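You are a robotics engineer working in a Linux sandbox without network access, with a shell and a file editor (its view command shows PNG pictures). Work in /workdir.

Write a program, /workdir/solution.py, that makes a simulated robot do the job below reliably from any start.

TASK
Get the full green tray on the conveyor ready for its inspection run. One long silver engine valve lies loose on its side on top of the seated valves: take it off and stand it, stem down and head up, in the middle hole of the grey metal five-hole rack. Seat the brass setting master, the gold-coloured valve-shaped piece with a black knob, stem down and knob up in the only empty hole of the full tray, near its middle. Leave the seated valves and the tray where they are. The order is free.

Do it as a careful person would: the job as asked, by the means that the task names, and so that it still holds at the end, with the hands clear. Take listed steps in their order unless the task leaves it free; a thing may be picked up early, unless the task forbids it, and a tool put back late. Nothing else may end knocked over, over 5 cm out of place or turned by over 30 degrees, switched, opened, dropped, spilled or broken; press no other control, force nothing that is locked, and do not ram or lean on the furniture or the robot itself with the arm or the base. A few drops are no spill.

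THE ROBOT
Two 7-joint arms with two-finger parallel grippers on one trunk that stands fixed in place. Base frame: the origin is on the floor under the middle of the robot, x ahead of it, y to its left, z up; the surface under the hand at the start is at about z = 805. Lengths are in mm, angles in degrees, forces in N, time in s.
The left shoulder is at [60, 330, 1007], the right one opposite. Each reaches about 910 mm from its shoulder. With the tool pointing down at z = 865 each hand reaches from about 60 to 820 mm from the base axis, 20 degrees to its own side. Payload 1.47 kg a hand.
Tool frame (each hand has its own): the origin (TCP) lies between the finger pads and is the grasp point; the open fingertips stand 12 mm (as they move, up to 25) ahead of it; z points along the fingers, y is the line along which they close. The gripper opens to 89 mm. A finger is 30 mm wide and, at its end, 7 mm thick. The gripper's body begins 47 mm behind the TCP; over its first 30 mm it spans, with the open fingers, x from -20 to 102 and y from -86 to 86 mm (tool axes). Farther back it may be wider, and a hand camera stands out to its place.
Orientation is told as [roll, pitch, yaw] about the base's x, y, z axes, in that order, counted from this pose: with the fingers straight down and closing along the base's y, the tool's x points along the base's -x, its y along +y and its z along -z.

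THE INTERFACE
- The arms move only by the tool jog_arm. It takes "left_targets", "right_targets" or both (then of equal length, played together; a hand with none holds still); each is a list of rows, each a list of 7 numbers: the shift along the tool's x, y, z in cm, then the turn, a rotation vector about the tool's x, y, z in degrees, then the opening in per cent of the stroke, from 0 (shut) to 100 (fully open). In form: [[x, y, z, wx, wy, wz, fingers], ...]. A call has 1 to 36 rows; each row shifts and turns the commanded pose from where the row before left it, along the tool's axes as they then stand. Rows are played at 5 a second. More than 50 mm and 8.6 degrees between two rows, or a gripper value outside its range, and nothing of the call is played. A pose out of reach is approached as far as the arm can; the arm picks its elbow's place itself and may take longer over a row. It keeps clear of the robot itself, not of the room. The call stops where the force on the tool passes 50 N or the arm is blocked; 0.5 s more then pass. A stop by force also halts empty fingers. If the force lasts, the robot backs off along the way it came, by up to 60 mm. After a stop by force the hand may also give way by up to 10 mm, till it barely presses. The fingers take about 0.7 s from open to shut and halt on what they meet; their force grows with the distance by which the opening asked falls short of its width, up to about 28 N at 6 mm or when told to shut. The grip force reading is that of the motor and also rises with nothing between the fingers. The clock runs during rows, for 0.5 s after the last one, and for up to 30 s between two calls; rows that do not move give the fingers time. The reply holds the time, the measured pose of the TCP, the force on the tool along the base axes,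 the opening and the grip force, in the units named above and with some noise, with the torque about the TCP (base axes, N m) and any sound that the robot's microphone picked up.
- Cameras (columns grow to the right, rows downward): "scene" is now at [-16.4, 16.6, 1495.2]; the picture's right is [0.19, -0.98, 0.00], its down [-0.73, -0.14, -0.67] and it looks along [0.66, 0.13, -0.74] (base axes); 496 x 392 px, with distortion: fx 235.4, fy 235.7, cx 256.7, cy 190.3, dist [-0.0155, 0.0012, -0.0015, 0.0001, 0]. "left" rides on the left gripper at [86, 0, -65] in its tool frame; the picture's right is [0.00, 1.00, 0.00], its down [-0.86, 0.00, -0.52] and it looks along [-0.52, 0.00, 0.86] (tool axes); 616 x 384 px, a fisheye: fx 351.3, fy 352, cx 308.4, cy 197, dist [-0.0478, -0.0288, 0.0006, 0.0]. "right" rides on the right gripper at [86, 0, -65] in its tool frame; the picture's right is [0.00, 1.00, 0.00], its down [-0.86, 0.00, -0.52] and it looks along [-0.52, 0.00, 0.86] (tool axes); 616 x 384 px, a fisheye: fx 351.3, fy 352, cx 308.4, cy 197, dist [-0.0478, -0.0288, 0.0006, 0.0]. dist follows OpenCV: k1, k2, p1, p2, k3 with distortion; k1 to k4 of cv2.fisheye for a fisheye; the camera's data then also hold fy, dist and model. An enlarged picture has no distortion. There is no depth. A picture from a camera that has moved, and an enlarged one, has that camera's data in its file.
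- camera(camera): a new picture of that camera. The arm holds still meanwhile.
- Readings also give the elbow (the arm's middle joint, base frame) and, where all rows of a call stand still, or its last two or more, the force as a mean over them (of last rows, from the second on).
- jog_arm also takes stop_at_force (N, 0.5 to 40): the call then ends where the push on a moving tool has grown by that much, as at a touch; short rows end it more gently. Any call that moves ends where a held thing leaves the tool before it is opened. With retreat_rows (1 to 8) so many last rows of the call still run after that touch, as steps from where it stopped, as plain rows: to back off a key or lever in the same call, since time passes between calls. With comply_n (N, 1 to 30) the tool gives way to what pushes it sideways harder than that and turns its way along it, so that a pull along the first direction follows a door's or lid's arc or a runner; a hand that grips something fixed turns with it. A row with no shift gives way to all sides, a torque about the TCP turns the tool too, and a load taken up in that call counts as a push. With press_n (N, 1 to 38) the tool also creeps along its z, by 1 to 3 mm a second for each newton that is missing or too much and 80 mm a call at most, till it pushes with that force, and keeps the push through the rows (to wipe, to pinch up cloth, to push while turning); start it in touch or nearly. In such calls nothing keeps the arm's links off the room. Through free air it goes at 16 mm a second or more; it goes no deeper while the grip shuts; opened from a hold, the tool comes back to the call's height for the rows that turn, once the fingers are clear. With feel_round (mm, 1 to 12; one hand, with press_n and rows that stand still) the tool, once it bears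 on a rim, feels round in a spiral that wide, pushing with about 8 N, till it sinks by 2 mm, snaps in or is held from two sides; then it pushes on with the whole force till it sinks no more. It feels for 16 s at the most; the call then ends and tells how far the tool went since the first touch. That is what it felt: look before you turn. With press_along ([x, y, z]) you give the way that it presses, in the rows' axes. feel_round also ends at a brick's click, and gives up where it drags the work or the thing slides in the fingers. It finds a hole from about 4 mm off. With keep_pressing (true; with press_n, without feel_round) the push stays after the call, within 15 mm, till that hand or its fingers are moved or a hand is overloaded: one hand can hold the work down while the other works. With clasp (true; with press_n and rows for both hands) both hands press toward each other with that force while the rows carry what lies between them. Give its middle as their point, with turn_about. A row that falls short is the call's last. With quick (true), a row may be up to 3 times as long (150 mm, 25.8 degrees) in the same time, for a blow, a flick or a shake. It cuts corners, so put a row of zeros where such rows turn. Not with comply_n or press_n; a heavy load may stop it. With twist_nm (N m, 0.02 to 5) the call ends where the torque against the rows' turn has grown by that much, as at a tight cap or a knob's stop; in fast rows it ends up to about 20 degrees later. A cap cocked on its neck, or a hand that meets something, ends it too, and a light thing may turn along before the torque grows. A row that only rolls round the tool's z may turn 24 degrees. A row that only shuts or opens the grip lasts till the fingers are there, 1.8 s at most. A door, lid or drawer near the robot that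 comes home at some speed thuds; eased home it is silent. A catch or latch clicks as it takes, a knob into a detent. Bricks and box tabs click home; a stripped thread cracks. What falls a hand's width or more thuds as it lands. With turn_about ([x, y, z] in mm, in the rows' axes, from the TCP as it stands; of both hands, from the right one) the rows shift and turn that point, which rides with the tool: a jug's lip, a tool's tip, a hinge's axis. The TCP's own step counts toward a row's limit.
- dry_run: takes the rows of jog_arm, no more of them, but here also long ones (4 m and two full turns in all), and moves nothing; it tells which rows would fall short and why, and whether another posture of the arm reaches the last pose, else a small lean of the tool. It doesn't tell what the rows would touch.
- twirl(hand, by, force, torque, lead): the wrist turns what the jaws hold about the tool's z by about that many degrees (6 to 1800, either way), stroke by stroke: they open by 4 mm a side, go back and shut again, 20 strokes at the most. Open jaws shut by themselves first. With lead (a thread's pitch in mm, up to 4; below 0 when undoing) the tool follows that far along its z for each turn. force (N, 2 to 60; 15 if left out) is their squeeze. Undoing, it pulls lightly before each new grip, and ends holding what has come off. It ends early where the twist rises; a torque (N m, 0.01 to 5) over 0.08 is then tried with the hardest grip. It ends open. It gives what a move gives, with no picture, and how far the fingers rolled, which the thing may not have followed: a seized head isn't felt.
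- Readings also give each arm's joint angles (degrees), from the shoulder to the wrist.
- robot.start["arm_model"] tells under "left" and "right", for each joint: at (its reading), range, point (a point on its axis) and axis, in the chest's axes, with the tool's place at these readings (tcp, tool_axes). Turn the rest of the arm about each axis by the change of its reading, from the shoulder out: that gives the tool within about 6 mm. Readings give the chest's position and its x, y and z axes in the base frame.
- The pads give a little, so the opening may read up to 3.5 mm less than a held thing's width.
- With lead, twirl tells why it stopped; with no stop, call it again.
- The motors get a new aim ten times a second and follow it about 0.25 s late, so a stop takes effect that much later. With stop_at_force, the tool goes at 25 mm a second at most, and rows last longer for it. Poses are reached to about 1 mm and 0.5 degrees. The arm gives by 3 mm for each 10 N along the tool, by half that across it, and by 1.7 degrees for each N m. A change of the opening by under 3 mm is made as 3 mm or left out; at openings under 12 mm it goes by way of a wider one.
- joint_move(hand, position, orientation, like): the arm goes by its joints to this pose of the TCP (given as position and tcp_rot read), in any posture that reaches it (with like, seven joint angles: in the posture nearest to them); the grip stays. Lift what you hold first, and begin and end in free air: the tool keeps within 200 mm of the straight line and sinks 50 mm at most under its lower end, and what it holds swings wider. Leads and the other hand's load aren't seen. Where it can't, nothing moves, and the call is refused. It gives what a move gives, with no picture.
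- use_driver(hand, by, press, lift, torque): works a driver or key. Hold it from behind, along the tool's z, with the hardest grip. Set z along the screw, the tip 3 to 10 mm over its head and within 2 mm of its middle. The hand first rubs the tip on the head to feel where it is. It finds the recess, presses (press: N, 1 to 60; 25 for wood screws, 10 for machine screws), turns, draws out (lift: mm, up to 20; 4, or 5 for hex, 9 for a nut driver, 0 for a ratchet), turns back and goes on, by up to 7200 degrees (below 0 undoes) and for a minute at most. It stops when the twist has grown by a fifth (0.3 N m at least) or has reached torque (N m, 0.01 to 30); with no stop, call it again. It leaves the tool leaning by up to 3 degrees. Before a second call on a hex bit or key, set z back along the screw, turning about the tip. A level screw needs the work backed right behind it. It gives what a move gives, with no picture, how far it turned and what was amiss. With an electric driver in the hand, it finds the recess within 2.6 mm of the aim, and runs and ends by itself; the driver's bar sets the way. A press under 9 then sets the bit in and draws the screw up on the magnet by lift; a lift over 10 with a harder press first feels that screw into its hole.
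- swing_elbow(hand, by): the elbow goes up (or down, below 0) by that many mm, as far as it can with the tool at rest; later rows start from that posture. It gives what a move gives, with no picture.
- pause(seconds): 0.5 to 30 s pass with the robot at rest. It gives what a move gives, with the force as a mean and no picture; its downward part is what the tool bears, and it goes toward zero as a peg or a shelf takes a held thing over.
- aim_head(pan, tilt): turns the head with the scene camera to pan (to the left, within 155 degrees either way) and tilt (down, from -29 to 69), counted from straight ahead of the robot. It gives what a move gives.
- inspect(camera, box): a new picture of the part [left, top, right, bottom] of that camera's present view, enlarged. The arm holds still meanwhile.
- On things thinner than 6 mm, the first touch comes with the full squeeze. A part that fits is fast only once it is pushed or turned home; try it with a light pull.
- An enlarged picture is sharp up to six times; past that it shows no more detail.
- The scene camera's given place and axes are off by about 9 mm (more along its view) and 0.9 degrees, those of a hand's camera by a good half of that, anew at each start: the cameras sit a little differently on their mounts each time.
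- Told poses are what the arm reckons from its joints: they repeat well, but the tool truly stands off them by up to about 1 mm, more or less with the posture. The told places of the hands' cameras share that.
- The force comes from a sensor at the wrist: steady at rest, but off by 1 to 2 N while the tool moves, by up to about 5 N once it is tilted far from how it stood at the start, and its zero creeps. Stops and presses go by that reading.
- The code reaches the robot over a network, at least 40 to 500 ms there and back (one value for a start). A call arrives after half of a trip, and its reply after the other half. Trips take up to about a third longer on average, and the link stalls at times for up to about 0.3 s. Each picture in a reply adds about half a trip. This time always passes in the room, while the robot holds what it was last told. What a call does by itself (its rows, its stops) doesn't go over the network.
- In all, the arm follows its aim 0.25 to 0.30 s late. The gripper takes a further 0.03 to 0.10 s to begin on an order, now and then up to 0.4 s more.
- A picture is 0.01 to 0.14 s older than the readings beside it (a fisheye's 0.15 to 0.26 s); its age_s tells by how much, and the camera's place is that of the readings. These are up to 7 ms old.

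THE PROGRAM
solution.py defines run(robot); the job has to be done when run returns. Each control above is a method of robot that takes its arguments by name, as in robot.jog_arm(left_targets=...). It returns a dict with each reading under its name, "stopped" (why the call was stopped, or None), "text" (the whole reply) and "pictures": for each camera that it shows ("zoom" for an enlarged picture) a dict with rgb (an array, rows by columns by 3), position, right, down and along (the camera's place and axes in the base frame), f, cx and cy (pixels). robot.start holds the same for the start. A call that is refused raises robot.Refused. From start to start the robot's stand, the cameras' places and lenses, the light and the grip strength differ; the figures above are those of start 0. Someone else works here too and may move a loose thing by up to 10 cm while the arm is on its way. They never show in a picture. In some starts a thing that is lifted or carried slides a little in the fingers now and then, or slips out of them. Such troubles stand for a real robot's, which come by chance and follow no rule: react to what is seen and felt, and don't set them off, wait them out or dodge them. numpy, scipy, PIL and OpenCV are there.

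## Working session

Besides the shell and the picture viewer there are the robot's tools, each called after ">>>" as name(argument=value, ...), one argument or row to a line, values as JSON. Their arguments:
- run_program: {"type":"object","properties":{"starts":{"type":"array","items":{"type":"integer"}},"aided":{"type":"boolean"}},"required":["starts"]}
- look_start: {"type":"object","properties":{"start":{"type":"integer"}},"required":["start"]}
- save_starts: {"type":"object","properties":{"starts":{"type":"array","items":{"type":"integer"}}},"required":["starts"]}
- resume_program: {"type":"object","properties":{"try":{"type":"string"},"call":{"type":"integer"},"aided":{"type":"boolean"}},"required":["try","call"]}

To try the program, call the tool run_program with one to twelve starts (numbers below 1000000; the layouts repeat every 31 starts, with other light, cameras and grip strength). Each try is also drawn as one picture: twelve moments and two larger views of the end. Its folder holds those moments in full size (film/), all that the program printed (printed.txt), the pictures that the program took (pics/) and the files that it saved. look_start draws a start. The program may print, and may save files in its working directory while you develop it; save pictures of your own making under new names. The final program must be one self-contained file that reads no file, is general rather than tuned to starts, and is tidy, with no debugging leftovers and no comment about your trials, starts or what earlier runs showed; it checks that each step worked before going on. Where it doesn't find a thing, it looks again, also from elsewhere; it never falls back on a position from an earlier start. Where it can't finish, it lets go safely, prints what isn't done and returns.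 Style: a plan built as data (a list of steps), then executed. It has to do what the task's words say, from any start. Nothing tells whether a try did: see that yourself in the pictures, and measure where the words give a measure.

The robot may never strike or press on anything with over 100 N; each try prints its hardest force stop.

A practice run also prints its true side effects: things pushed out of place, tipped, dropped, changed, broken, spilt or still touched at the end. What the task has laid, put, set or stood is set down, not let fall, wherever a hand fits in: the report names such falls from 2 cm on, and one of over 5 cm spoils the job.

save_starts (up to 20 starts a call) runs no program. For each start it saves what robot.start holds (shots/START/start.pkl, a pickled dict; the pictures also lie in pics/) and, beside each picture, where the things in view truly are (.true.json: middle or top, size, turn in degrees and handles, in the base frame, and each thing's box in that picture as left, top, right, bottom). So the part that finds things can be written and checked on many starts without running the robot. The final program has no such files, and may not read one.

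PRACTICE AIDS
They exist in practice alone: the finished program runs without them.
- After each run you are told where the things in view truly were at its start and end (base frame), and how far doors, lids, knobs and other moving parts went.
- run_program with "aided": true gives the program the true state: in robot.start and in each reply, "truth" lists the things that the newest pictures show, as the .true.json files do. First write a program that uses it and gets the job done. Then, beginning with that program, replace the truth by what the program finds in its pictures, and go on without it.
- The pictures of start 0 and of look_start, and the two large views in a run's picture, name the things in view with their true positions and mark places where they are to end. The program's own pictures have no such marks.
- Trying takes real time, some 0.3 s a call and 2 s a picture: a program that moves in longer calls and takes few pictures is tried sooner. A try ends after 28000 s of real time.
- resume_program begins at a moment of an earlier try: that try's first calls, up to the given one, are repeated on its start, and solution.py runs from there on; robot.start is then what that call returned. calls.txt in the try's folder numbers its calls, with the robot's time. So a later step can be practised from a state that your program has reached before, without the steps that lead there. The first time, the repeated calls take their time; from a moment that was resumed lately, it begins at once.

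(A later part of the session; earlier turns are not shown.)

```bash
cd /workdir; ls; ls dev runs; wc -l dev/*.py; cat dev/p_job.py
```

```text
dev
pics
runs
shots
solution.py
start0
dev:
base.py
build.py
dbg.sh
fk.py
geo.py
m7.pkl
old1
p_debug.py
p_geom.py
p_job.py
p_outline.py
p_robot.py
p_tray.py
probe.py
sheet.py
sl.sh
t1.py
t10.py
t11.py
t12.py
t2.py
t3.py
t4.py
t5.py
t6.py
t7.py
t8.py
t9.py
util.py
v1.py

runs:
002_start1
004_start0
005_start0
006_start0
006_start2
007_start5
008_start0
009_start0
010_start1
010_start2
010_start3
010_start4
010_start5
010_start6
011_start1
011_start2
011_start3
011_start4
   51 dev/base.py
    9 dev/build.py
   13 dev/fk.py
   14 dev/geo.py
   25 dev/p_debug.py
  184 dev/p_geom.py
  526 dev/p_job.py
  270 dev/p_outline.py
  167 dev/p_robot.py
  128 dev/p_tray.py
   31 dev/probe.py
   13 dev/sheet.py
   13 dev/t1.py
   14 dev/t10.py
   16 dev/t11.py
   11 dev/t12.py
   16 dev/t2.py
   16 dev/t3.py
   19 dev/t4.py
   11 dev/t5.py
   20 dev/t6.py
   37 dev/t7.py
   13 dev/t8.py
    9 dev/t9.py
   26 dev/util.py
    3 dev/v1.py
 1655 total


# ---------------------------------------------------------------- grips

class Clutter:
    """The edges that show on the bench: of the things on it, but for one lying part, and of the bench itself."""

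    def __init__(self, view, centre, but=None):
        grid = level_grid(at_height(centre, BENCH_Z), 280, 2.0)
        clear = np.linalg.norm(edge_field(view.rgb, 1.5, 0.05), axis=2)
        labels, _ = ndimage.label((view.sample(grid, clear) > 0.35) & view.shows(grid))
        points = grid[(labels > 0) & (np.bincount(labels.ravel())[labels] > 15)]
        if but:
            body = but.at(np.arange(-but.part.knob, but.part.length, 3.0))
            seen = view.on_level(view.project(body), BENCH_Z)
            points = points[cKDTree(np.vstack([seen, body])[:, :2]).query(points[:, :2])[0] > 26]
        self.edges = cKDTree(points[:, :2])

    def distance(self, points):
        return self.edges.query(points[:, :2])[0]

    def in_the_way(self, pose):
        """How much of the hand, at this pose, is low over something."""
        corners = np.vstack([finger_tips(OPEN_TO_PICK), HAND_CORNERS])
        points = pose.to_base(np.vstack([corners * [k, k, 1] for k in np.linspace(0.2, 1, 5)]))
        return np.clip(1 - (points[:, 2] - BENCH_Z) / 75, 0, 1) @ (self.distance(points) < 12)


def top_under(lie):
    """The height over which fingers pass clear of what a part lies on."""
    top = min(lie.face[2] - HEAD_RADIUS, lie.tip[2] - STEM_RADIUS)
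    for known, margin in ((BENCH_Z, 2.5), (TRAY_Z, 4.5)):
        if abs(top - known) < 10:
            return known + margin
    return top + 4.0


def grip_pose(lie, lean, camera_side, roll):
    """The tool pose that takes a lying part between the fingertips, by its knob if it has one.

    The fingers lean toward its tip by lean and about its length by roll.
    The camera is on its head's side (camera_side 1) or on its tip's side (-1)."""
    along = unit(at_height(lie.axis, 0))
    z = turn(roll * along) @ (np.sin(np.radians(lean)) * along - np.cos(np.radians(lean)) * UP)
    x = -camera_side * unit(along - np.dot(along, z) * z)
    R = np.column_stack([x, np.cross(z, x), z])
    tips = finger_tips(opening_for(lie.part, roll)) @ R.T
    through = lie.at(-11.0 if lie.part.knob else 38.0)
    p = through + z * min((through[2] + tips[:, 2].min() - top_under(lie)) / -z[2], 10.0 - FINGER_REACH)
    if lie.part.knob:
        p -= along * (((p + tips - lie.face) @ lie.axis).max() + 4.5)
    return Pose(p, R)


def opening_for(part, roll):
    """Fingers that lean about the part's length open less, so that the lower one stays off the top."""
    return part.thickness + 10 if roll else OPEN_TO_PICK


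def bite(lie, grip):
    """The length of the part's axis that lies well between the fingers."""
    s = np.arange(-lie.part.knob, 0) if lie.part.knob else np.arange(15, lie.part.length)
    x, _, z = grip.to_own(lie.at(s)).T
    return np.sum((np.abs(x) < 14) & (z < FINGER_REACH - 1.5))


def can_stand_up(held):
    """Whether this grip lets the part be stood upright with the hand above it and the camera uppermost."""
    x, y, z = held.axis
    return x < 0 and abs(y) < 0.2 and 0.3 < z < 0.75


def pose_to_hold(held, tip, axis, R):
    """The tool pose, turned as little as may be from R, that brings the held part's tip and axis there."""
    R = turn(turn_between(R @ held.axis, axis)) @ R
    return Pose(tip - R @ held.tip, R)


def best_fit(lie, views, span):
    """The lying part's place in these views: flat on its top, unless it fits much better otherwise."""
    flat, flat_fit = lie.refined(views, UP, [span, 0.5, span, 0.5, span])
    free, free_fit = lie.refined(views, UP, [span, 8, span, 8, span])
    debug("best_fit", flat.face, flat.tip, flat_fit, "free", free.face, free.tip, free_fit)
    return (free, free_fit) if free_fit > flat_fit + 0.12 else (flat, flat_fit)


# ---------------------------------------------------------------- the job

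OPEN_TO_PICK, OPEN_TO_LEAVE = 36.0, 55.0
UPRIGHT_GRIPS = [(25, 1, 0)]    # lean, camera's side and roll, as in grip_pose
CARRY_GRIPS = [(lean, side, roll) for lean in (0, -15, 15, -30, 30, -40, -50) for side in (1, -1)
               for roll in (0, -12, 12, -22, 22, -32, 32)]

PARKED = {"left": Pose.leaning([330, 420, 1130], 130), "right": Pose.leaning([330, -380, 1130], -130)}
PARKED_JOINTS = {"left": [5, -37, -14, 122, -8, 95, -57], "right": [15, -40, -15, 122, -10, 96, -48]}
OVER_TRAY, OVER_GAUGES = BENCH_Z + 165, BENCH_Z + 265     # heights that clear the tray, and the gauges to its right

# Poses for calibrating each hand's camera: shift from the tray's middle; yaw, lean and its heading
CALIBRATION = {
    "left": [((-220, 0, 160), 30, 0, 0), ((-180, 60, 140), 90, 20, -10), ((-100, -45, 140), 180, 45, 0),
             ((-100, -95, 140), 250, 30, 0), ((-180, -45, 150), 305, 10, 0)],
    "right": [((-220, -195, 180), -5, 15, 30), ((-200, -195, 180), -60, 30, 90), ((-120, -115, 180), -150, 45, 30),
              ((-140, -115, 180), -230, 30, 30), ((-200, -205, 180), -280, 15, 30)]}


class Job:
    def __init__(self, robot):
        self.rig = Rig(robot)
        self.tray_middle = self.tray = None
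        self.seats = {}         # for each part, its hole as last seen
        self.last_seen = {}     # for each part, where it was last known to be
        self.rest = None        # a bare place on the bench for the held part: its middle and heading

    # ---- getting about

    def floor(self, hand, goal):
        """The height that clears everything between the hand and the goal."""
        rightmost = min(self.rig.pose(hand).p[1], goal.p[1])
        among_gauges = hand == WATCHER or (self.tray and rightmost < self.tray.low[1] - 60)
        return OVER_GAUGES if among_gauges else OVER_TRAY

    def park(self, hand):
        rig, goal = self.rig, PARKED[hand]
        if rig.pose(hand).gap(goal)[0] > 10 and not rig.travel(hand, goal, self.floor(hand, goal)):
            rig.play(hand, [rig.raised(hand, rig.pose(hand), OVER_GAUGES + 50)], 25.0)
            rig.repose(hand, goal, PARKED_JOINTS[hand])
        if np.abs(rig.joints(hand) - PARKED_JOINTS[hand]).max() > 45 and not (hand == WORKER and rig.held):
            rig.repose(hand, goal, PARKED_JOINTS[hand])

    def clear_hands(self):
        self.park(WATCHER)
        self.park(WORKER)

    def look(self, hand, target, distance, wanted, within=45.0):
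        """Points a hand's camera at the target from as near the wanted direction as is easily reached."""
        rig, home, options = self.rig, heading_of(SHOULDER[hand] - target), []
        across = unit(np.cross(wanted, level(home + 1)))
        for off, round_about in [(0, 0), *product(np.arange(9, within + 1, 9), range(0, 360, 30))]:
            way = turn(off * turn(round_about * wanted) @ across) @ wanted
            for twist in (0, 35, -35, 70, -70, 105, -105) if way[2] > 0.5 else ():
                pose = looking(target + distance * way, target, level(home + twist))
                pose = pose.shifted(max(0.0, self.floor(hand, pose) - rig.lowest(hand, pose)) * way / way[2])
                if NEAREST_REACH < stretch(hand, pose) < EASY_REACH and pose.R[2, 2] < -0.25:
                    options.append((off + abs(twist) / 12, pose))
        poses = [pose for _, pose in sorted(options, key=lambda option: option[0])]
        return any(rig.travel(hand, pose, self.floor(hand, pose)) for pose in poses[:4] + poses[4:100:8])

    def view_pair(self, hand, points, bearing):
        """Two close-ups of these points, slanting down from either side of a bearing."""
        target = (points.min(0) + points.max(0)) / 2
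        nearer = np.sign((self.rig.pose(hand).to_base(LENS_AT) - target) @ level(bearing + 90)) or 1
        views = []
        for by in (25 * nearer, -25 * nearer):
            if not self.look(hand, target, 300, slanted(bearing + by, 45), 20):
                raise Trouble(f"the {hand} hand cannot get a view of the hole")
            views.append(self.rig.close_up(hand, points, 20))
        return views

    # ---- getting ready

    def survey(self):
        """Finds the tray with the head's camera."""
        self.clear_hands()
        for pan in (5, 30, -20):
            self.rig.take_in(self.rig.robot.aim_head(pan=pan, tilt=45))
            self.tray_middle = find_tray(self.rig.picture("scene"))
            debug("tray middle", self.tray_middle)
            if self.tray_middle is not None:
                return
        raise Trouble("no green tray is in sight")

    def calibrate(self, hand):
        """Finds how a hand's camera really sits, from its views of the tray."""
        self.clear_hands()
        self.rig.mount[hand] = np.zeros(6)
        views = []
        for shift, *angles in CALIBRATION[hand]:
            pose = Pose.leaning(self.tray_middle + shift, *angles)
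            while stretch(hand, pose) > EASY_REACH:
                pose = pose.shifted(5 * unit(at_height(SHOULDER[hand] - pose.p, 0)))
            if self.rig.travel(hand, pose, self.floor(hand, pose)):
                views.append(self.rig.picture(hand))
        mount, heads, misfit = calibrate(views, self.tray_middle)
        debug("mount", hand, mount, len(heads), heads[0, 2], misfit)
        if misfit > 1.5:
            raise Trouble(f"the {hand} camera's views of the tray disagree by {misfit:.1f} mm")
        self.rig.mount[hand] = mount
        if hand == WORKER:
            self.tray = Tray(heads)
            debug("tray", self.tray.low, self.tray.high)

    # ---- finding things

    def bench_places(self):
        return [np.array([self.tray.low[0] - back, y, BENCH_Z]) for back in (320, 220, 410)
                for y in (200, 30, -140, -310, 370, -480, 540)]

    def tray_places(self):
        return [self.tray.centre + [dx, dy, 0] for dx in (-70, 70) for dy in (-150, 0, 150)]

    def overview(self, place):
        """A picture of some 150 mm round the place, from as straight above as may be; or None."""
        self.park(WATCHER)
        self.rig.set_fingers(STROKE)
        return self.rig.close_up(WORKER, [place], 150) if self.look(WORKER, place, 330, UP) else None

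    def find_rack(self, known):
        tool = self.rig.pose(WORKER)
        if known and np.linalg.norm((tool.p - known.mouth)[:2]) < 120:
            self.rig.move(WORKER, [tool.shifted([20, 170, 15])])
        places = by_distance(self.bench_places(), SHOULDER[WATCHER] + [300, 0, 0])
        for place in [known.mouth, *places] if known else places:
            place = at_height(place, BENCH_Z + RACK_HEIGHT)
            if not self.look(WATCHER, place, 330, slanted(0, 20)):
                continue
            for mouth, heading, score in spot(self.rig.picture(WATCHER), level_grid(place, 220, 1.5), rack_pattern,
                                              np.arange(0, 180, 2.0), RACK_EDGE, 1, 2):
                debug("rack spot", mouth, heading, score)
                if score > 0.35 and self.look(WATCHER, mouth, 300, slanted(0, 20)):
                    seat = rack_seat(mouth, heading)
                    seat = seat.confirmed([self.rig.close_up(WATCHER, seat.centres, 25)])
                    if seat:
                        return seat
        raise Trouble("the rack is not in sight")

    def find_hole(self, known):
        if known:
            return known
        for place in [self.tray.centre, *self.tray_places()]:
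            view = self.overview(place)
            seat = view and self.tray.empty_hole(view)
            if seat:
                debug("hole", seat.mouth)
                return seat
        raise Trouble("the tray's empty hole is not in sight")

    def sight(self, part, view, place):
        """The part, if it lies in this overview of the tray or the bench."""
        on_tray = place[2] > BENCH_Z + 60
        grid = level_grid(place + 4 * UP, 190, 1.0)
        allowed, repeats = (self.tray.covers(grid, 25), self.tray.neighbours) if on_tray else (1, ())
        for middle, heading, score in spot(view, grid, part.pattern, np.arange(0, 360, 3.0), PART_EDGE,
                                           allowed, 3, repeats):
            debug("spot", part.name, middle, heading, score)
            if score < 0.15:
                break
            fits = [part.lying(at_height(middle, place[2]), heading + flip).refined([view], UP, [30, 0.5, 12, 0.5, 12])
                    for flip in (0, 180)]
            debug("   fit", [(lie.face, lie.tip, round(fit, 2)) for lie, fit in fits])
            lie, fit = max(fits, key=lambda pair: pair[1])
            if fit > 0.42 and view.shows(lie.ends).all() and lie.is_brass(view) == part.brass:
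                return lie
        return None

    def find(self, part):
        """Where the loose part lies."""
        tray, bench = self.tray_places(), self.bench_places()
        places = bench + tray if part.brass else tray + bench
        if part in self.last_seen:
            last = self.last_seen[part]
            places = [at_height(last, TRAY_Z if self.tray.covers(last, 30) else BENCH_Z), *by_distance(places, last)]
        for place in places:
            view = self.overview(place)
            lie = view and self.sight(part, view, place)
            if not lie:
                continue
            self.last_seen[part] = lie.middle
            views, over = [view], unit(view.eye.p - place)
            for by in (28, -28):
                if self.look(WORKER, lie.middle, 220, turn(by * lie.axis) @ over):
                    views.append(self.rig.close_up(WORKER, lie.ends, 25))
            lie, fit = best_fit(lie, views, 10)
            debug("found", part.name, lie.face, lie.tip, fit)
            if fit < 0.25:
                raise Trouble(f"the {part.name} is no longer where it was seen")
            return lie
        raise Trouble(f"the {part.name} is not in sight")

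    def find_rest(self):
        """Finds a bare place on the bench where a part can lie, head to the right, and be gripped anew."""
        room = np.outer(np.arange(-130, 61, 5.0), level(90))
        for place in by_distance(self.bench_places()[:5], [0, 0, 0]):
            if not self.look(WORKER, place, 350, UP):
                continue
            view = self.rig.picture(WORKER)
            clutter = Clutter(view, place)
            middles = [p for p in level_grid(place, 80, 10.0).reshape(-1, 3)
                       if all(view.shows(p + room + [side, 0, 0]).all() for side in (-50, 0, 50))]
            scores = [min(clutter.distance(p + room).min(), 90) - np.linalg.norm(p - place) / 10 for p in middles]
            debug("rest", len(middles), scores and max(scores), scores and middles[int(np.argmax(scores))])
            if middles and max(scores) > 45:
                self.rest = middles[int(np.argmax(scores))], 90.0
                return
        raise Trouble("the bench has no bare place")

    # ---- handling

    def good_grips(self, lie, styles, clutter):
        """Those of the grips that hold well, are within reach and stay clear, the easiest first."""
        options = []
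        for style in styles:
            grip = grip_pose(lie, *style)
            reach, crowding = stretch(WORKER, grip), clutter.in_the_way(grip) if clutter else 0.0
            clearance = grip.to_base(HAND_CORNERS)[:, 2].min() - top_under(lie)
            if reach < FULL_REACH and bite(lie, grip) >= 6 and clearance > 12:
                cost = abs(style[0]) / 15 + abs(style[2]) / 6 + (style[1] < 0) + max(0, reach - EASY_REACH) / 5
                options.append((cost + 10 * crowding, crowding, style))
        debug("grips", [(round(c, 1), round(k, 1), s) for c, k, s in sorted(options)[:4]])
        return [style for _, crowding, style in sorted(options) if crowding < 0.3 or styles is CARRY_GRIPS][:20]

    def pick(self, lie, styles):
        """Picks the part up with the first of these grips that the arm reaches; says whether there was one."""
        rig, part = self.rig, lie.part
        for style in styles:
            grip = grip_pose(lie, *style)
            if rig.travel(WORKER, grip.shifted(-70 * grip.R[:, 2]), self.floor(WORKER, grip), then=[grip]):
                break
        else:
            return False
        seen, fit = lie.refined([rig.close_up(WORKER, lie.ends, 20)], UP, [6, 0.2, 6, 0.2, 6])
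        debug("hover", style, seen.face, seen.tip, fit)
        if fit < 0.3 or np.linalg.norm(seen.face - lie.face) > 7:
            raise Trouble(f"the {part.name} is no longer where it was seen")
        lie = Lie(part, seen.face - 0.7 * np.dot(seen.face - lie.face, seen.axis) * seen.axis, seen.axis)
        self.close_on(lie, grip_pose(lie, *style), opening_for(part, style[2]))
        return True

    def close_on(self, lie, grip, opening):
        rig, part, ahead = self.rig, lie.part, grip.R[:, 2]
        rig.set_fingers(opening)
        if rig.feel(grip.shifted(-9 * ahead), 5.0, 5.0):
            self.let_go(opening)
            raise Trouble("the fingers met something on the way down")
        if rig.feel(grip, 1.5, 4.0):
            rig.move(WORKER, [rig.pose(WORKER).shifted(-2 * ahead)])
        rig.set_fingers(0.0)
        width = rig.opening(WORKER)
        if not part.thickness - 4.2 < width < part.thickness + 1.8:
            self.let_go(max(opening, width + 6))
            raise Trouble(f"the fingers shut to {width} mm, not on the {part.name}")
        held = lie.within(rig.pose(WORKER))
        debug("held", held.face, held.axis)
        rig.held = Lie(part, held.face * [1, 0, 1], held.axis * [1, 0, 1])
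        rig.move(WORKER, [rig.pose(WORKER).shifted(15 * (UP - ahead))], 10.0)

    def let_go(self, opening=OPEN_TO_LEAVE):
        rig = self.rig
        if rig.held:
            self.last_seen[rig.held.part], rig.held = rig.held.carried_by(rig.pose(WORKER)).middle, None
        rig.set_fingers(opening)
        rig.move(WORKER, [rig.pose(WORKER).shifted(10 * UP - 70 * rig.pose(WORKER).R[:, 2])], 15.0)

    def carrying_floor(self, goal):
        """Over the open bench a part is carried low; elsewhere high enough to clear what stands there."""
        if max(self.rig.pose(WORKER).p[0], goal.p[0]) < self.tray.low[0] - 260:
            return BENCH_Z + RACK_HEIGHT + 25
        return OVER_TRAY

    def lay_down(self):
        rig, (middle, heading) = self.rig, self.rest
        self.park(WATCHER)
        for turned in (heading, heading - 20, heading + 20):
            lie = rig.held.part.lying(middle, turned)
            R = Pose.leaning(middle, turned if rig.held.axis[0] < 0 else turned + 180).R
            goal = pose_to_hold(rig.held, lie.tip, lie.axis, R)
            if rig.travel(WORKER, goal.shifted(20 * UP), self.carrying_floor(goal), then=[goal]):
                rig.feel(goal.shifted(-2 * UP), 1.5, 3.0)
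                return self.let_go()
        raise Trouble("the bare place on the bench is out of reach")

    def take(self, part):
        """Gets the part into a grip in which it can be stood upright, by way of the bench if need be."""
        rig = self.rig
        for _ in range(3):
            if rig.held and not can_stand_up(rig.held):
                self.lay_down()
            if rig.held:
                return
            lie, clutter = self.find(part), None
            on_bench = lie.face[2] < BENCH_Z + 30
            at_rest = self.rest and np.abs(lie.ends - part.lying(*self.rest).ends).max() < 30
            if on_bench and not at_rest and self.look(WORKER, lie.face, 330, UP):
                clutter = Clutter(rig.picture(WORKER), lie.face, but=lie)
            if on_bench:
                self.rest = at_height(lie.middle, BENCH_Z), heading_of(lie.axis)
                if self.pick(lie, self.good_grips(lie, UPRIGHT_GRIPS, clutter)):
                    return
            self.find_rest()
            if not self.pick(lie, self.good_grips(lie, CARRY_GRIPS, clutter)):
                raise Trouble(f"the {part.name} is out of reach")
        raise Trouble(f"the {part.name} cannot be gripped so as to stand it up")

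    def bring_over(self, seat):
        """Carries the held part to stand upright over the seat; returns the bearing from which to watch it."""
        rig = self.rig
        self.park(WATCHER)
        outward = heading_of(seat.mouth - SHOULDER[WORKER])
        for heading in (min(outward, -35), outward - 10, outward + 15, outward - 25):
            R = Pose.leaning(seat.mouth, heading + 180, 58, heading).R
            over, home = (pose_to_hold(rig.held, seat.mouth + h * UP, -UP, R) for h in (25, -seat.depth))
            there = rig.pose(WORKER).gap(over)[0] < 30
            if rig.travel(WORKER, over, seat.mouth[2] + 10 if there else self.carrying_floor(over), then=[home]):
                return heading - 90 if seat.mouth[2] > BENCH_Z + 100 else heading + 80
        raise Trouble("the hole is out of reach")

    def line_up(self, seat, bearing):
        """Watches the held part and the seat, and moves the part till it is upright right over the mouth."""
        rig, part = self.rig, self.rig.held.part
        for _ in range(4):
            views = self.view_pair(WATCHER, np.vstack([seat.centres, seat.mouth + (30 + part.length) * UP]), bearing)
            seat = seat.confirmed(views)
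            if not seat:
                raise Trouble("the hole is no longer where it was seen")
            self.seats[part] = seat
            tool, hidden = rig.pose(WORKER), (-30, -1) if part.knob else (22, 58)
            for spans in ([12, 3, 8, 3, 12], [30, 4, 30, 4, 55]):
                lie, fit = rig.held.carried_by(tool).refined(views, tool.R[:, 1], spans, hidden)
                debug("in hand", lie.face, lie.tip, fit, "was", rig.held.carried_by(tool).face, rig.held.carried_by(tool).tip)
                if fit > 0.42:
                    break
            else:
                raise Trouble(f"the {part.name} does not show clearly in the fingers")
            rig.held = lie.within(tool)
            if not can_stand_up(rig.held):
                raise Trouble(f"the {part.name} has turned in the fingers")
            over = pose_to_hold(rig.held, seat.mouth + 15 * UP, -UP, tool.R)
            rig.settle(over)
            if np.linalg.norm((lie.tip - seat.mouth)[:2]) < 4 and angle_between(lie.axis, -UP) < 3:
                return over
        raise Trouble(f"the {part.name} does not stay lined up with its hole")

    def insert(self, seat):
        rig, part = self.rig, self.rig.held.part
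        over = self.line_up(seat, self.bring_over(seat))
        home = over.shifted(-(15 + seat.depth) * UP)
        if not rig.feel(home.shifted(7 * UP), 3.0, 5.0):
            rig.feel(home.shifted(-1 * UP), 1.0, 3.0)
        short = rig.pose(WORKER).p[2] - home.p[2]
        debug("short", short)
        if short > 12:
            rig.move(WORKER, [over], 10.0)
            raise Trouble(f"the {part.name} stuck {short:.0f} mm short of its seat")
        self.let_go()

    def stands(self, part):
        """Whether the part is seen upright and all the way down in its seat."""
        self.park(WATCHER)
        self.rig.set_fingers(STROKE)
        seat = self.seats[part]
        proud = part.length - seat.depth
        points = np.vstack([seat.centres, seat.mouth + (proud + part.knob) * UP])
        views = self.view_pair(WORKER, points, heading_of(SHOULDER[WORKER] - seat.mouth))
        seat = seat.confirmed(views)
        if not seat:
            return False
        lie, fit = Lie(part, seat.mouth + proud * UP, -UP).refined(
            views, level(0), [8, 2 + proud / 7, 2 + proud / 7, 3, 3], (proud + 2, 200))
        debug("stands", part.name, lie.face, lie.tip, fit)
        return fit > 0.4 and abs(lie.face[2] - seat.mouth[2] - proud) < 5

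    def place(self, part, find_seat):
        """Gets the part to stand in its seat, from whatever state it is in."""
        if self.rig.held and self.rig.held.part is not part:
            self.lay_down()
        self.seats[part] = find_seat(self, self.seats.get(part))
        if not self.rig.held and part in self.last_seen:
            if np.linalg.norm((self.last_seen[part] - self.seats[part].mouth)[:2]) < 30 and self.stands(part):
                return
        self.take(part)
        self.insert(self.seats[part])
        if not self.stands(part):
            raise Trouble(f"the {part.name} is not seen standing in its hole")

    def recover(self):
        """After a trouble: notes where a part fell, and takes an empty hand back from whatever it is near."""
        rig = self.rig
        if rig.lost:
            self.last_seen[rig.lost.part], rig.lost = rig.lost.middle, None
        if not rig.held and rig.fingers[WORKER] == 0:
            self.let_go()

    def finish(self):
        if self.rig.held:
            self.lay_down()
        self.clear_hands()


def by_distance(places, point):
    return sorted(places, key=lambda place: np.linalg.norm((place - point)[:2]))


Step = namedtuple("Step", "aim action arguments tries vital")

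PLAN = [
    Step("find the tray", Job.survey, (), 3, True),
    Step("calibrate the right camera", Job.calibrate, (WATCHER,), 3, True),
    Step("calibrate the left camera", Job.calibrate, (WORKER,), 3, True),
    Step("stand the loose valve in the rack's middle hole", Job.place, (VALVE, Job.find_rack), 6, False),
    Step("seat the brass master in the tray's empty hole", Job.place, (MASTER, Job.find_hole), 6, False),
    Step("see that the valve still stands in the rack", Job.place, (VALVE, Job.find_rack), 2, False),
    Step("move the hands clear", Job.finish, (), 3, False),
]


def attempt(job, step):
    """Tries a step till it works or its tries are used up; says whether it worked."""
    for number in range(step.tries):
        try:
            if number:
                job.recover()
            step.action(job, *step.arguments)
            return True
        except (Trouble, job.rig.robot.Refused) as trouble:
            print(f"Trying to {step.aim}: {trouble}.")
            debug("TROUBLE", step.aim, trouble)
    return False


def run(robot):
    job, undone = Job(robot), []
    for number, step in enumerate(PLAN):
        if not attempt(job, step):
            undone += PLAN[number:] if step.vital else [step]
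            if step.vital:
                break
    print("Not done: " + "; ".join(step.aim for step in undone) + "." if undone else "Done.")
```

```bash
cd /workdir/dev; cat p_robot.py; cat p_debug.py; cat build.py
```

```text
# ---------------------------------------------------------------- the robot

def finger_tips(opening):
    """Corners of the fingertips, in the tool frame."""
    reach = np.interp(opening, [27, 53, STROKE], [FINGER_REACH, 22.5, 12])
    return np.array([(x, side * (opening / 2 + y), reach - back) for side in (1, -1) for y in (0, 7)
                     for x, back in ((-15, 3), (-12, 0), (12, 0), (15, 3))])


def stretch(hand, pose):
    """The least distance from the shoulder to the wrist, which lies on a circle behind the tool."""
    x, y, z = pose.to_own(SHOULDER[hand])
    return np.hypot(z + WRIST_BEHIND, np.hypot(x, y) - WRIST_ASIDE)


def looking(eye, target, fingers_side):
    """The tool pose whose camera looks from eye at target, with the fingers to that side."""
    along = unit(np.subtract(target, eye))
    right = unit(np.cross(fingers_side, along))
    R = np.column_stack([right, np.cross(along, right), along]) @ LENS_AXES.T
    return Pose(eye - R @ LENS_AT, R)


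class Rig:
    """The robot, driven by poses in the base frame."""

    def __init__(self, robot):
        self.robot = robot
        self.reading = robot.start
        self.fingers = {hand: STROKE for hand in SHOULDER}
        self.mount = {camera: np.zeros(6) for camera in ("left", "right", "scene")}
        self.held = None    # the part in the worker's fingers, in its tool frame
        self.lost = None    # where it was when it slipped out

    def pose(self, hand):
        angles = Rotation.from_euler("xyz", self.reading[hand + "_tcp_rot"], degrees=True)
        return Pose(self.reading[hand + "_position"], angles.as_matrix() @ TOOL_DOWN)

    def joints(self, hand):
        return np.array(self.reading[hand + "_joint angles"])

    def opening(self, hand):
        return self.reading[hand + "_opening"]

    def lowest(self, hand, pose):
        """The height of the lowest point of the hand, and of what it holds, at this pose."""
        points = [finger_tips(self.opening(hand)), HAND_CORNERS]
        if hand == WORKER and self.held:
            points.append(self.held.ends)
        return pose.to_base(np.vstack(points))[:, 2].min()

    def raised(self, hand, pose, floor):
        return pose.shifted(max(0.0, floor - self.lowest(hand, pose)) * UP)

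    def route(self, hand, goal, floor):
        """Poses to the goal that turn the way the wrist allows and, between the ends, stay over the floor."""
        def arm_heading(pose):
            return heading_of(pose.to_base([0, 0, -200.0]) - SHOULDER[hand])

        here = self.pose(hand)
        (swing, yaw), (new_swing, new_yaw) = here.swing_and_yaw(), goal.swing_and_yaw()
        wrist = self.joints(hand)[6] * (1 if hand == "left" else -1)
        yaw += 360 * round((arm_heading(here) + 180 + wrist - yaw) / 360)
        middle = yaw if here.gap(goal)[1] < 10 else arm_heading(goal) + 180
        new_yaw += 360 * round((middle - new_yaw) / 360)
        degrees = np.linalg.norm(new_swing - swing) + abs(new_yaw - yaw)
        poses = []
        for t in np.linspace(0, 1, 2 + int(max(here.gap(goal)[0] / 70, degrees / 18))):
            R = turn(swing + t * (new_swing - swing)) @ turn((yaw + t * (new_yaw - yaw)) * UP)
            poses.append(self.raised(hand, Pose(here.p + t * (goal.p - here.p), R @ TOOL_DOWN), floor))
        return [*poses, goal]

    def rows(self, hand, poses):
        percent = min(100.0, 100 * self.fingers[hand] / STROKE)
        return {hand + "_targets": [[*map(float, a.to_own(b.p) / 10), *map(float, turn_of(a.R.T @ b.R)), percent]
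                                    for a, b in zip([self.pose(hand), *poses], poses)]}

    def reaches(self, hand, poses):
        """Whether the arm can pass through these poses, which lie close enough to be joined straight."""
        try:
            text = self.robot.dry_run(**self.rows(hand, poses))["text"]
        except self.robot.Refused:
            debug("refused")
            return False
        debug("dry", hand, poses[-1].p.round(), round(stretch(hand, poses[-1])), text[:200])
        return "fall short" not in text

    def take_in(self, reply):
        self.reading = reply
        if self.held and self.opening(WORKER) < 0.8:
            self.lost, self.held = self.held.carried_by(self.pose(WORKER)), None
            raise Trouble(f"the {self.lost.part.name} slipped out of the fingers")

    def play(self, hand, poses, step, angle=6.0, **options):
        """Passes through the poses in rows no longer than step; returns why the arm stopped early, or None."""
        while poses:
            fine = []
            for a, b in zip([self.pose(hand), *poses], poses):
                shift, twist = b.p - a.p, turn_of(a.R.T @ b.R)
                count = int(max(np.linalg.norm(shift) / step, np.linalg.norm(twist) / angle) - 1e-6) + 1
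                fine += [Pose(a.p + shift * k / count, a.R @ turn(twist * k / count)) for k in range(1, count + 1)]
            now, poses = fine[:36], fine[36:]
            reply = self.robot.jog_arm(**self.rows(hand, now), **options)
            debug_play(self, hand, now[-1], reply)
            self.take_in(reply)
            off, askew = self.pose(hand).gap(now[-1])
            if reply["stopped"] or off > 10 or askew > 4:
                return reply["stopped"] or "it fell short"
        return None

    def move(self, hand, poses, step=40.0):
        stopped = self.play(hand, poses, min(step, 25.0) if hand == WORKER and self.held else step)
        if stopped:
            raise Trouble(f"the {hand} arm did not get there: {stopped}")

    def settle(self, goal):
        """A short, slow move of the worker that ends exactly at the goal."""
        for _ in range(3):
            if self.pose(WORKER).gap(goal)[0] > 0.6 or self.pose(WORKER).gap(goal)[1] > 0.7:
                self.move(WORKER, [goal, goal], 10.0)

    def travel(self, hand, goal, floor, then=()):
        """Goes to the goal if the arm reaches it and the poses in then; says whether it went."""
        route = self.route(hand, goal, floor)
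        if not self.reaches(hand, [*route, *then]):
            return False
        self.move(hand, route)
        return True

    def feel(self, goal, step, force):
        """Moves the worker slowly toward the goal; says whether a touch stopped it."""
        return bool(self.play(WORKER, [goal], step, 2.0, stop_at_force=force))

    def set_fingers(self, width):
        if width != self.fingers[WORKER]:
            self.fingers[WORKER] = width
            self.play(WORKER, [self.pose(WORKER)] * 3, 1.0)

    def repose(self, hand, pose, joints):
        """Goes to the pose by the joints, so as to end in the posture nearest to these angles."""
        angles = Rotation.from_matrix(pose.R @ TOOL_DOWN).as_euler("xyz", degrees=True)
        self.take_in(self.robot.joint_move(hand=hand, position=pose.p.tolist(), orientation=angles.tolist(), like=joints))
        debug_play(self, hand, pose, self.reading)

    def picture(self, camera):
        self.take_in(self.robot.pause(seconds=0.5))
        reply = self.robot.camera(camera=camera)
        keep(camera, camera, reply, self)
        return View(reply["pictures"][camera], self.mount[camera])

    def close_up(self, hand, points, margin):
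        """An enlarged picture from a hand's camera that holds these points, with some mm round them."""
        self.take_in(self.robot.pause(seconds=0.5))
        tool = self.pose(hand)
        right, down, along = (tool.R @ LENS_AXES).T
        wide = View(dict(self.robot.start["pictures"][hand], position=tool.to_base(LENS_AT),
                         right=right, down=down, along=along), self.mount[hand])
        pixels = wide.project(points)
        half = np.ptp(pixels, axis=0).max() / 2
        half += margin * wide.focal[0] / np.linalg.norm(np.mean(points, 0) - wide.eye.p)
        half = np.clip(half, 52, wide.size.min() / 2)
        middle = np.clip((pixels.min(0) + pixels.max(0)) / 2, half, wide.size - half)
        reply = self.robot.inspect(camera=hand, box=[int(v) for v in (*(middle - half), *(middle + half))])
        keep("zoom", hand, reply, self)
        return View(reply["pictures"]["zoom"], self.mount[hand])


import pickle
np.set_printoptions(precision=2, suppress=True, linewidth=200)
LOG = []
def debug(*a):
    with open("debug.txt", "a") as f:
        print(*[round(float(x), 2) if isinstance(x, (float, np.floating)) else x for x in a], file=f)
def keep(kind, camera, reply, rig):
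    import sys
    names, f = [], sys._getframe(2)
    while f and len(names) < 4:
        names.append(f.f_code.co_name); f = f.f_back
    LOG.append(dict(kind=kind, camera=camera, pic=list(reply["pictures"].values())[0], truth=reply.get("truth"), mount=rig.mount[camera].copy(),
                    reading={k: v for k, v in rig.reading.items() if k not in ("pictures", "truth", "arm_model")}, by=names))
    debug("pic", len(LOG), kind, camera, names[0], [(t["name"][0], *[round(v) for v in t["centre"]], round(t["yaw"]), t["tilt"]) for t in reply.get("truth") or [] if t["name"] in ("long engine valve", "brass setting master", "valve sample rack")])
    pickle.dump(LOG[-1], open("log%03d.pkl" % len(LOG), "wb"))
def sound(reading):
    return [l for l in reading["text"].splitlines() if "sound" in l.lower() or "heard" in l.lower() or "thud" in l.lower()] or ""
def debug_play(rig, hand, goal, r):
    import sys
    f = sys._getframe(1)
    while f.f_code.co_name in ("play", "move", "travel", "feel", "set_fingers"):
        f = f.f_back
    debug("play", r["time_s"], f.f_code.co_name, hand[0], goal.p.round(1), "off", (np.array(r[hand + "_position"]) - goal.p).round(1), "J", np.round(r[hand + "_joint angles"]).astype(int), "ez", round(r[hand + "_elbow"][2]), "F", r[hand + "_contact_force"], "open", r["left_opening"], r["stopped"] or "", sound(r))
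import sys,re
parts=['geom','outline','tray','robot','job']
src=''.join(open(f'/workdir/dev/p_{n}.py').read() for n in parts)
if 'final' in sys.argv:
    src=''.join(l for l in src.splitlines(True) if not re.match(r'\s*(debug|debug_play|keep)\(',l))
else:
    src+=open('/workdir/dev/p_debug.py').read()
    for a in sys.argv[1:]: src+=open(f'/workdir/dev/{a}').read()
compile(src,'s','exec'); open('/workdir/solution.py','w').write(src); print(len(src.splitlines()),'lines')
```

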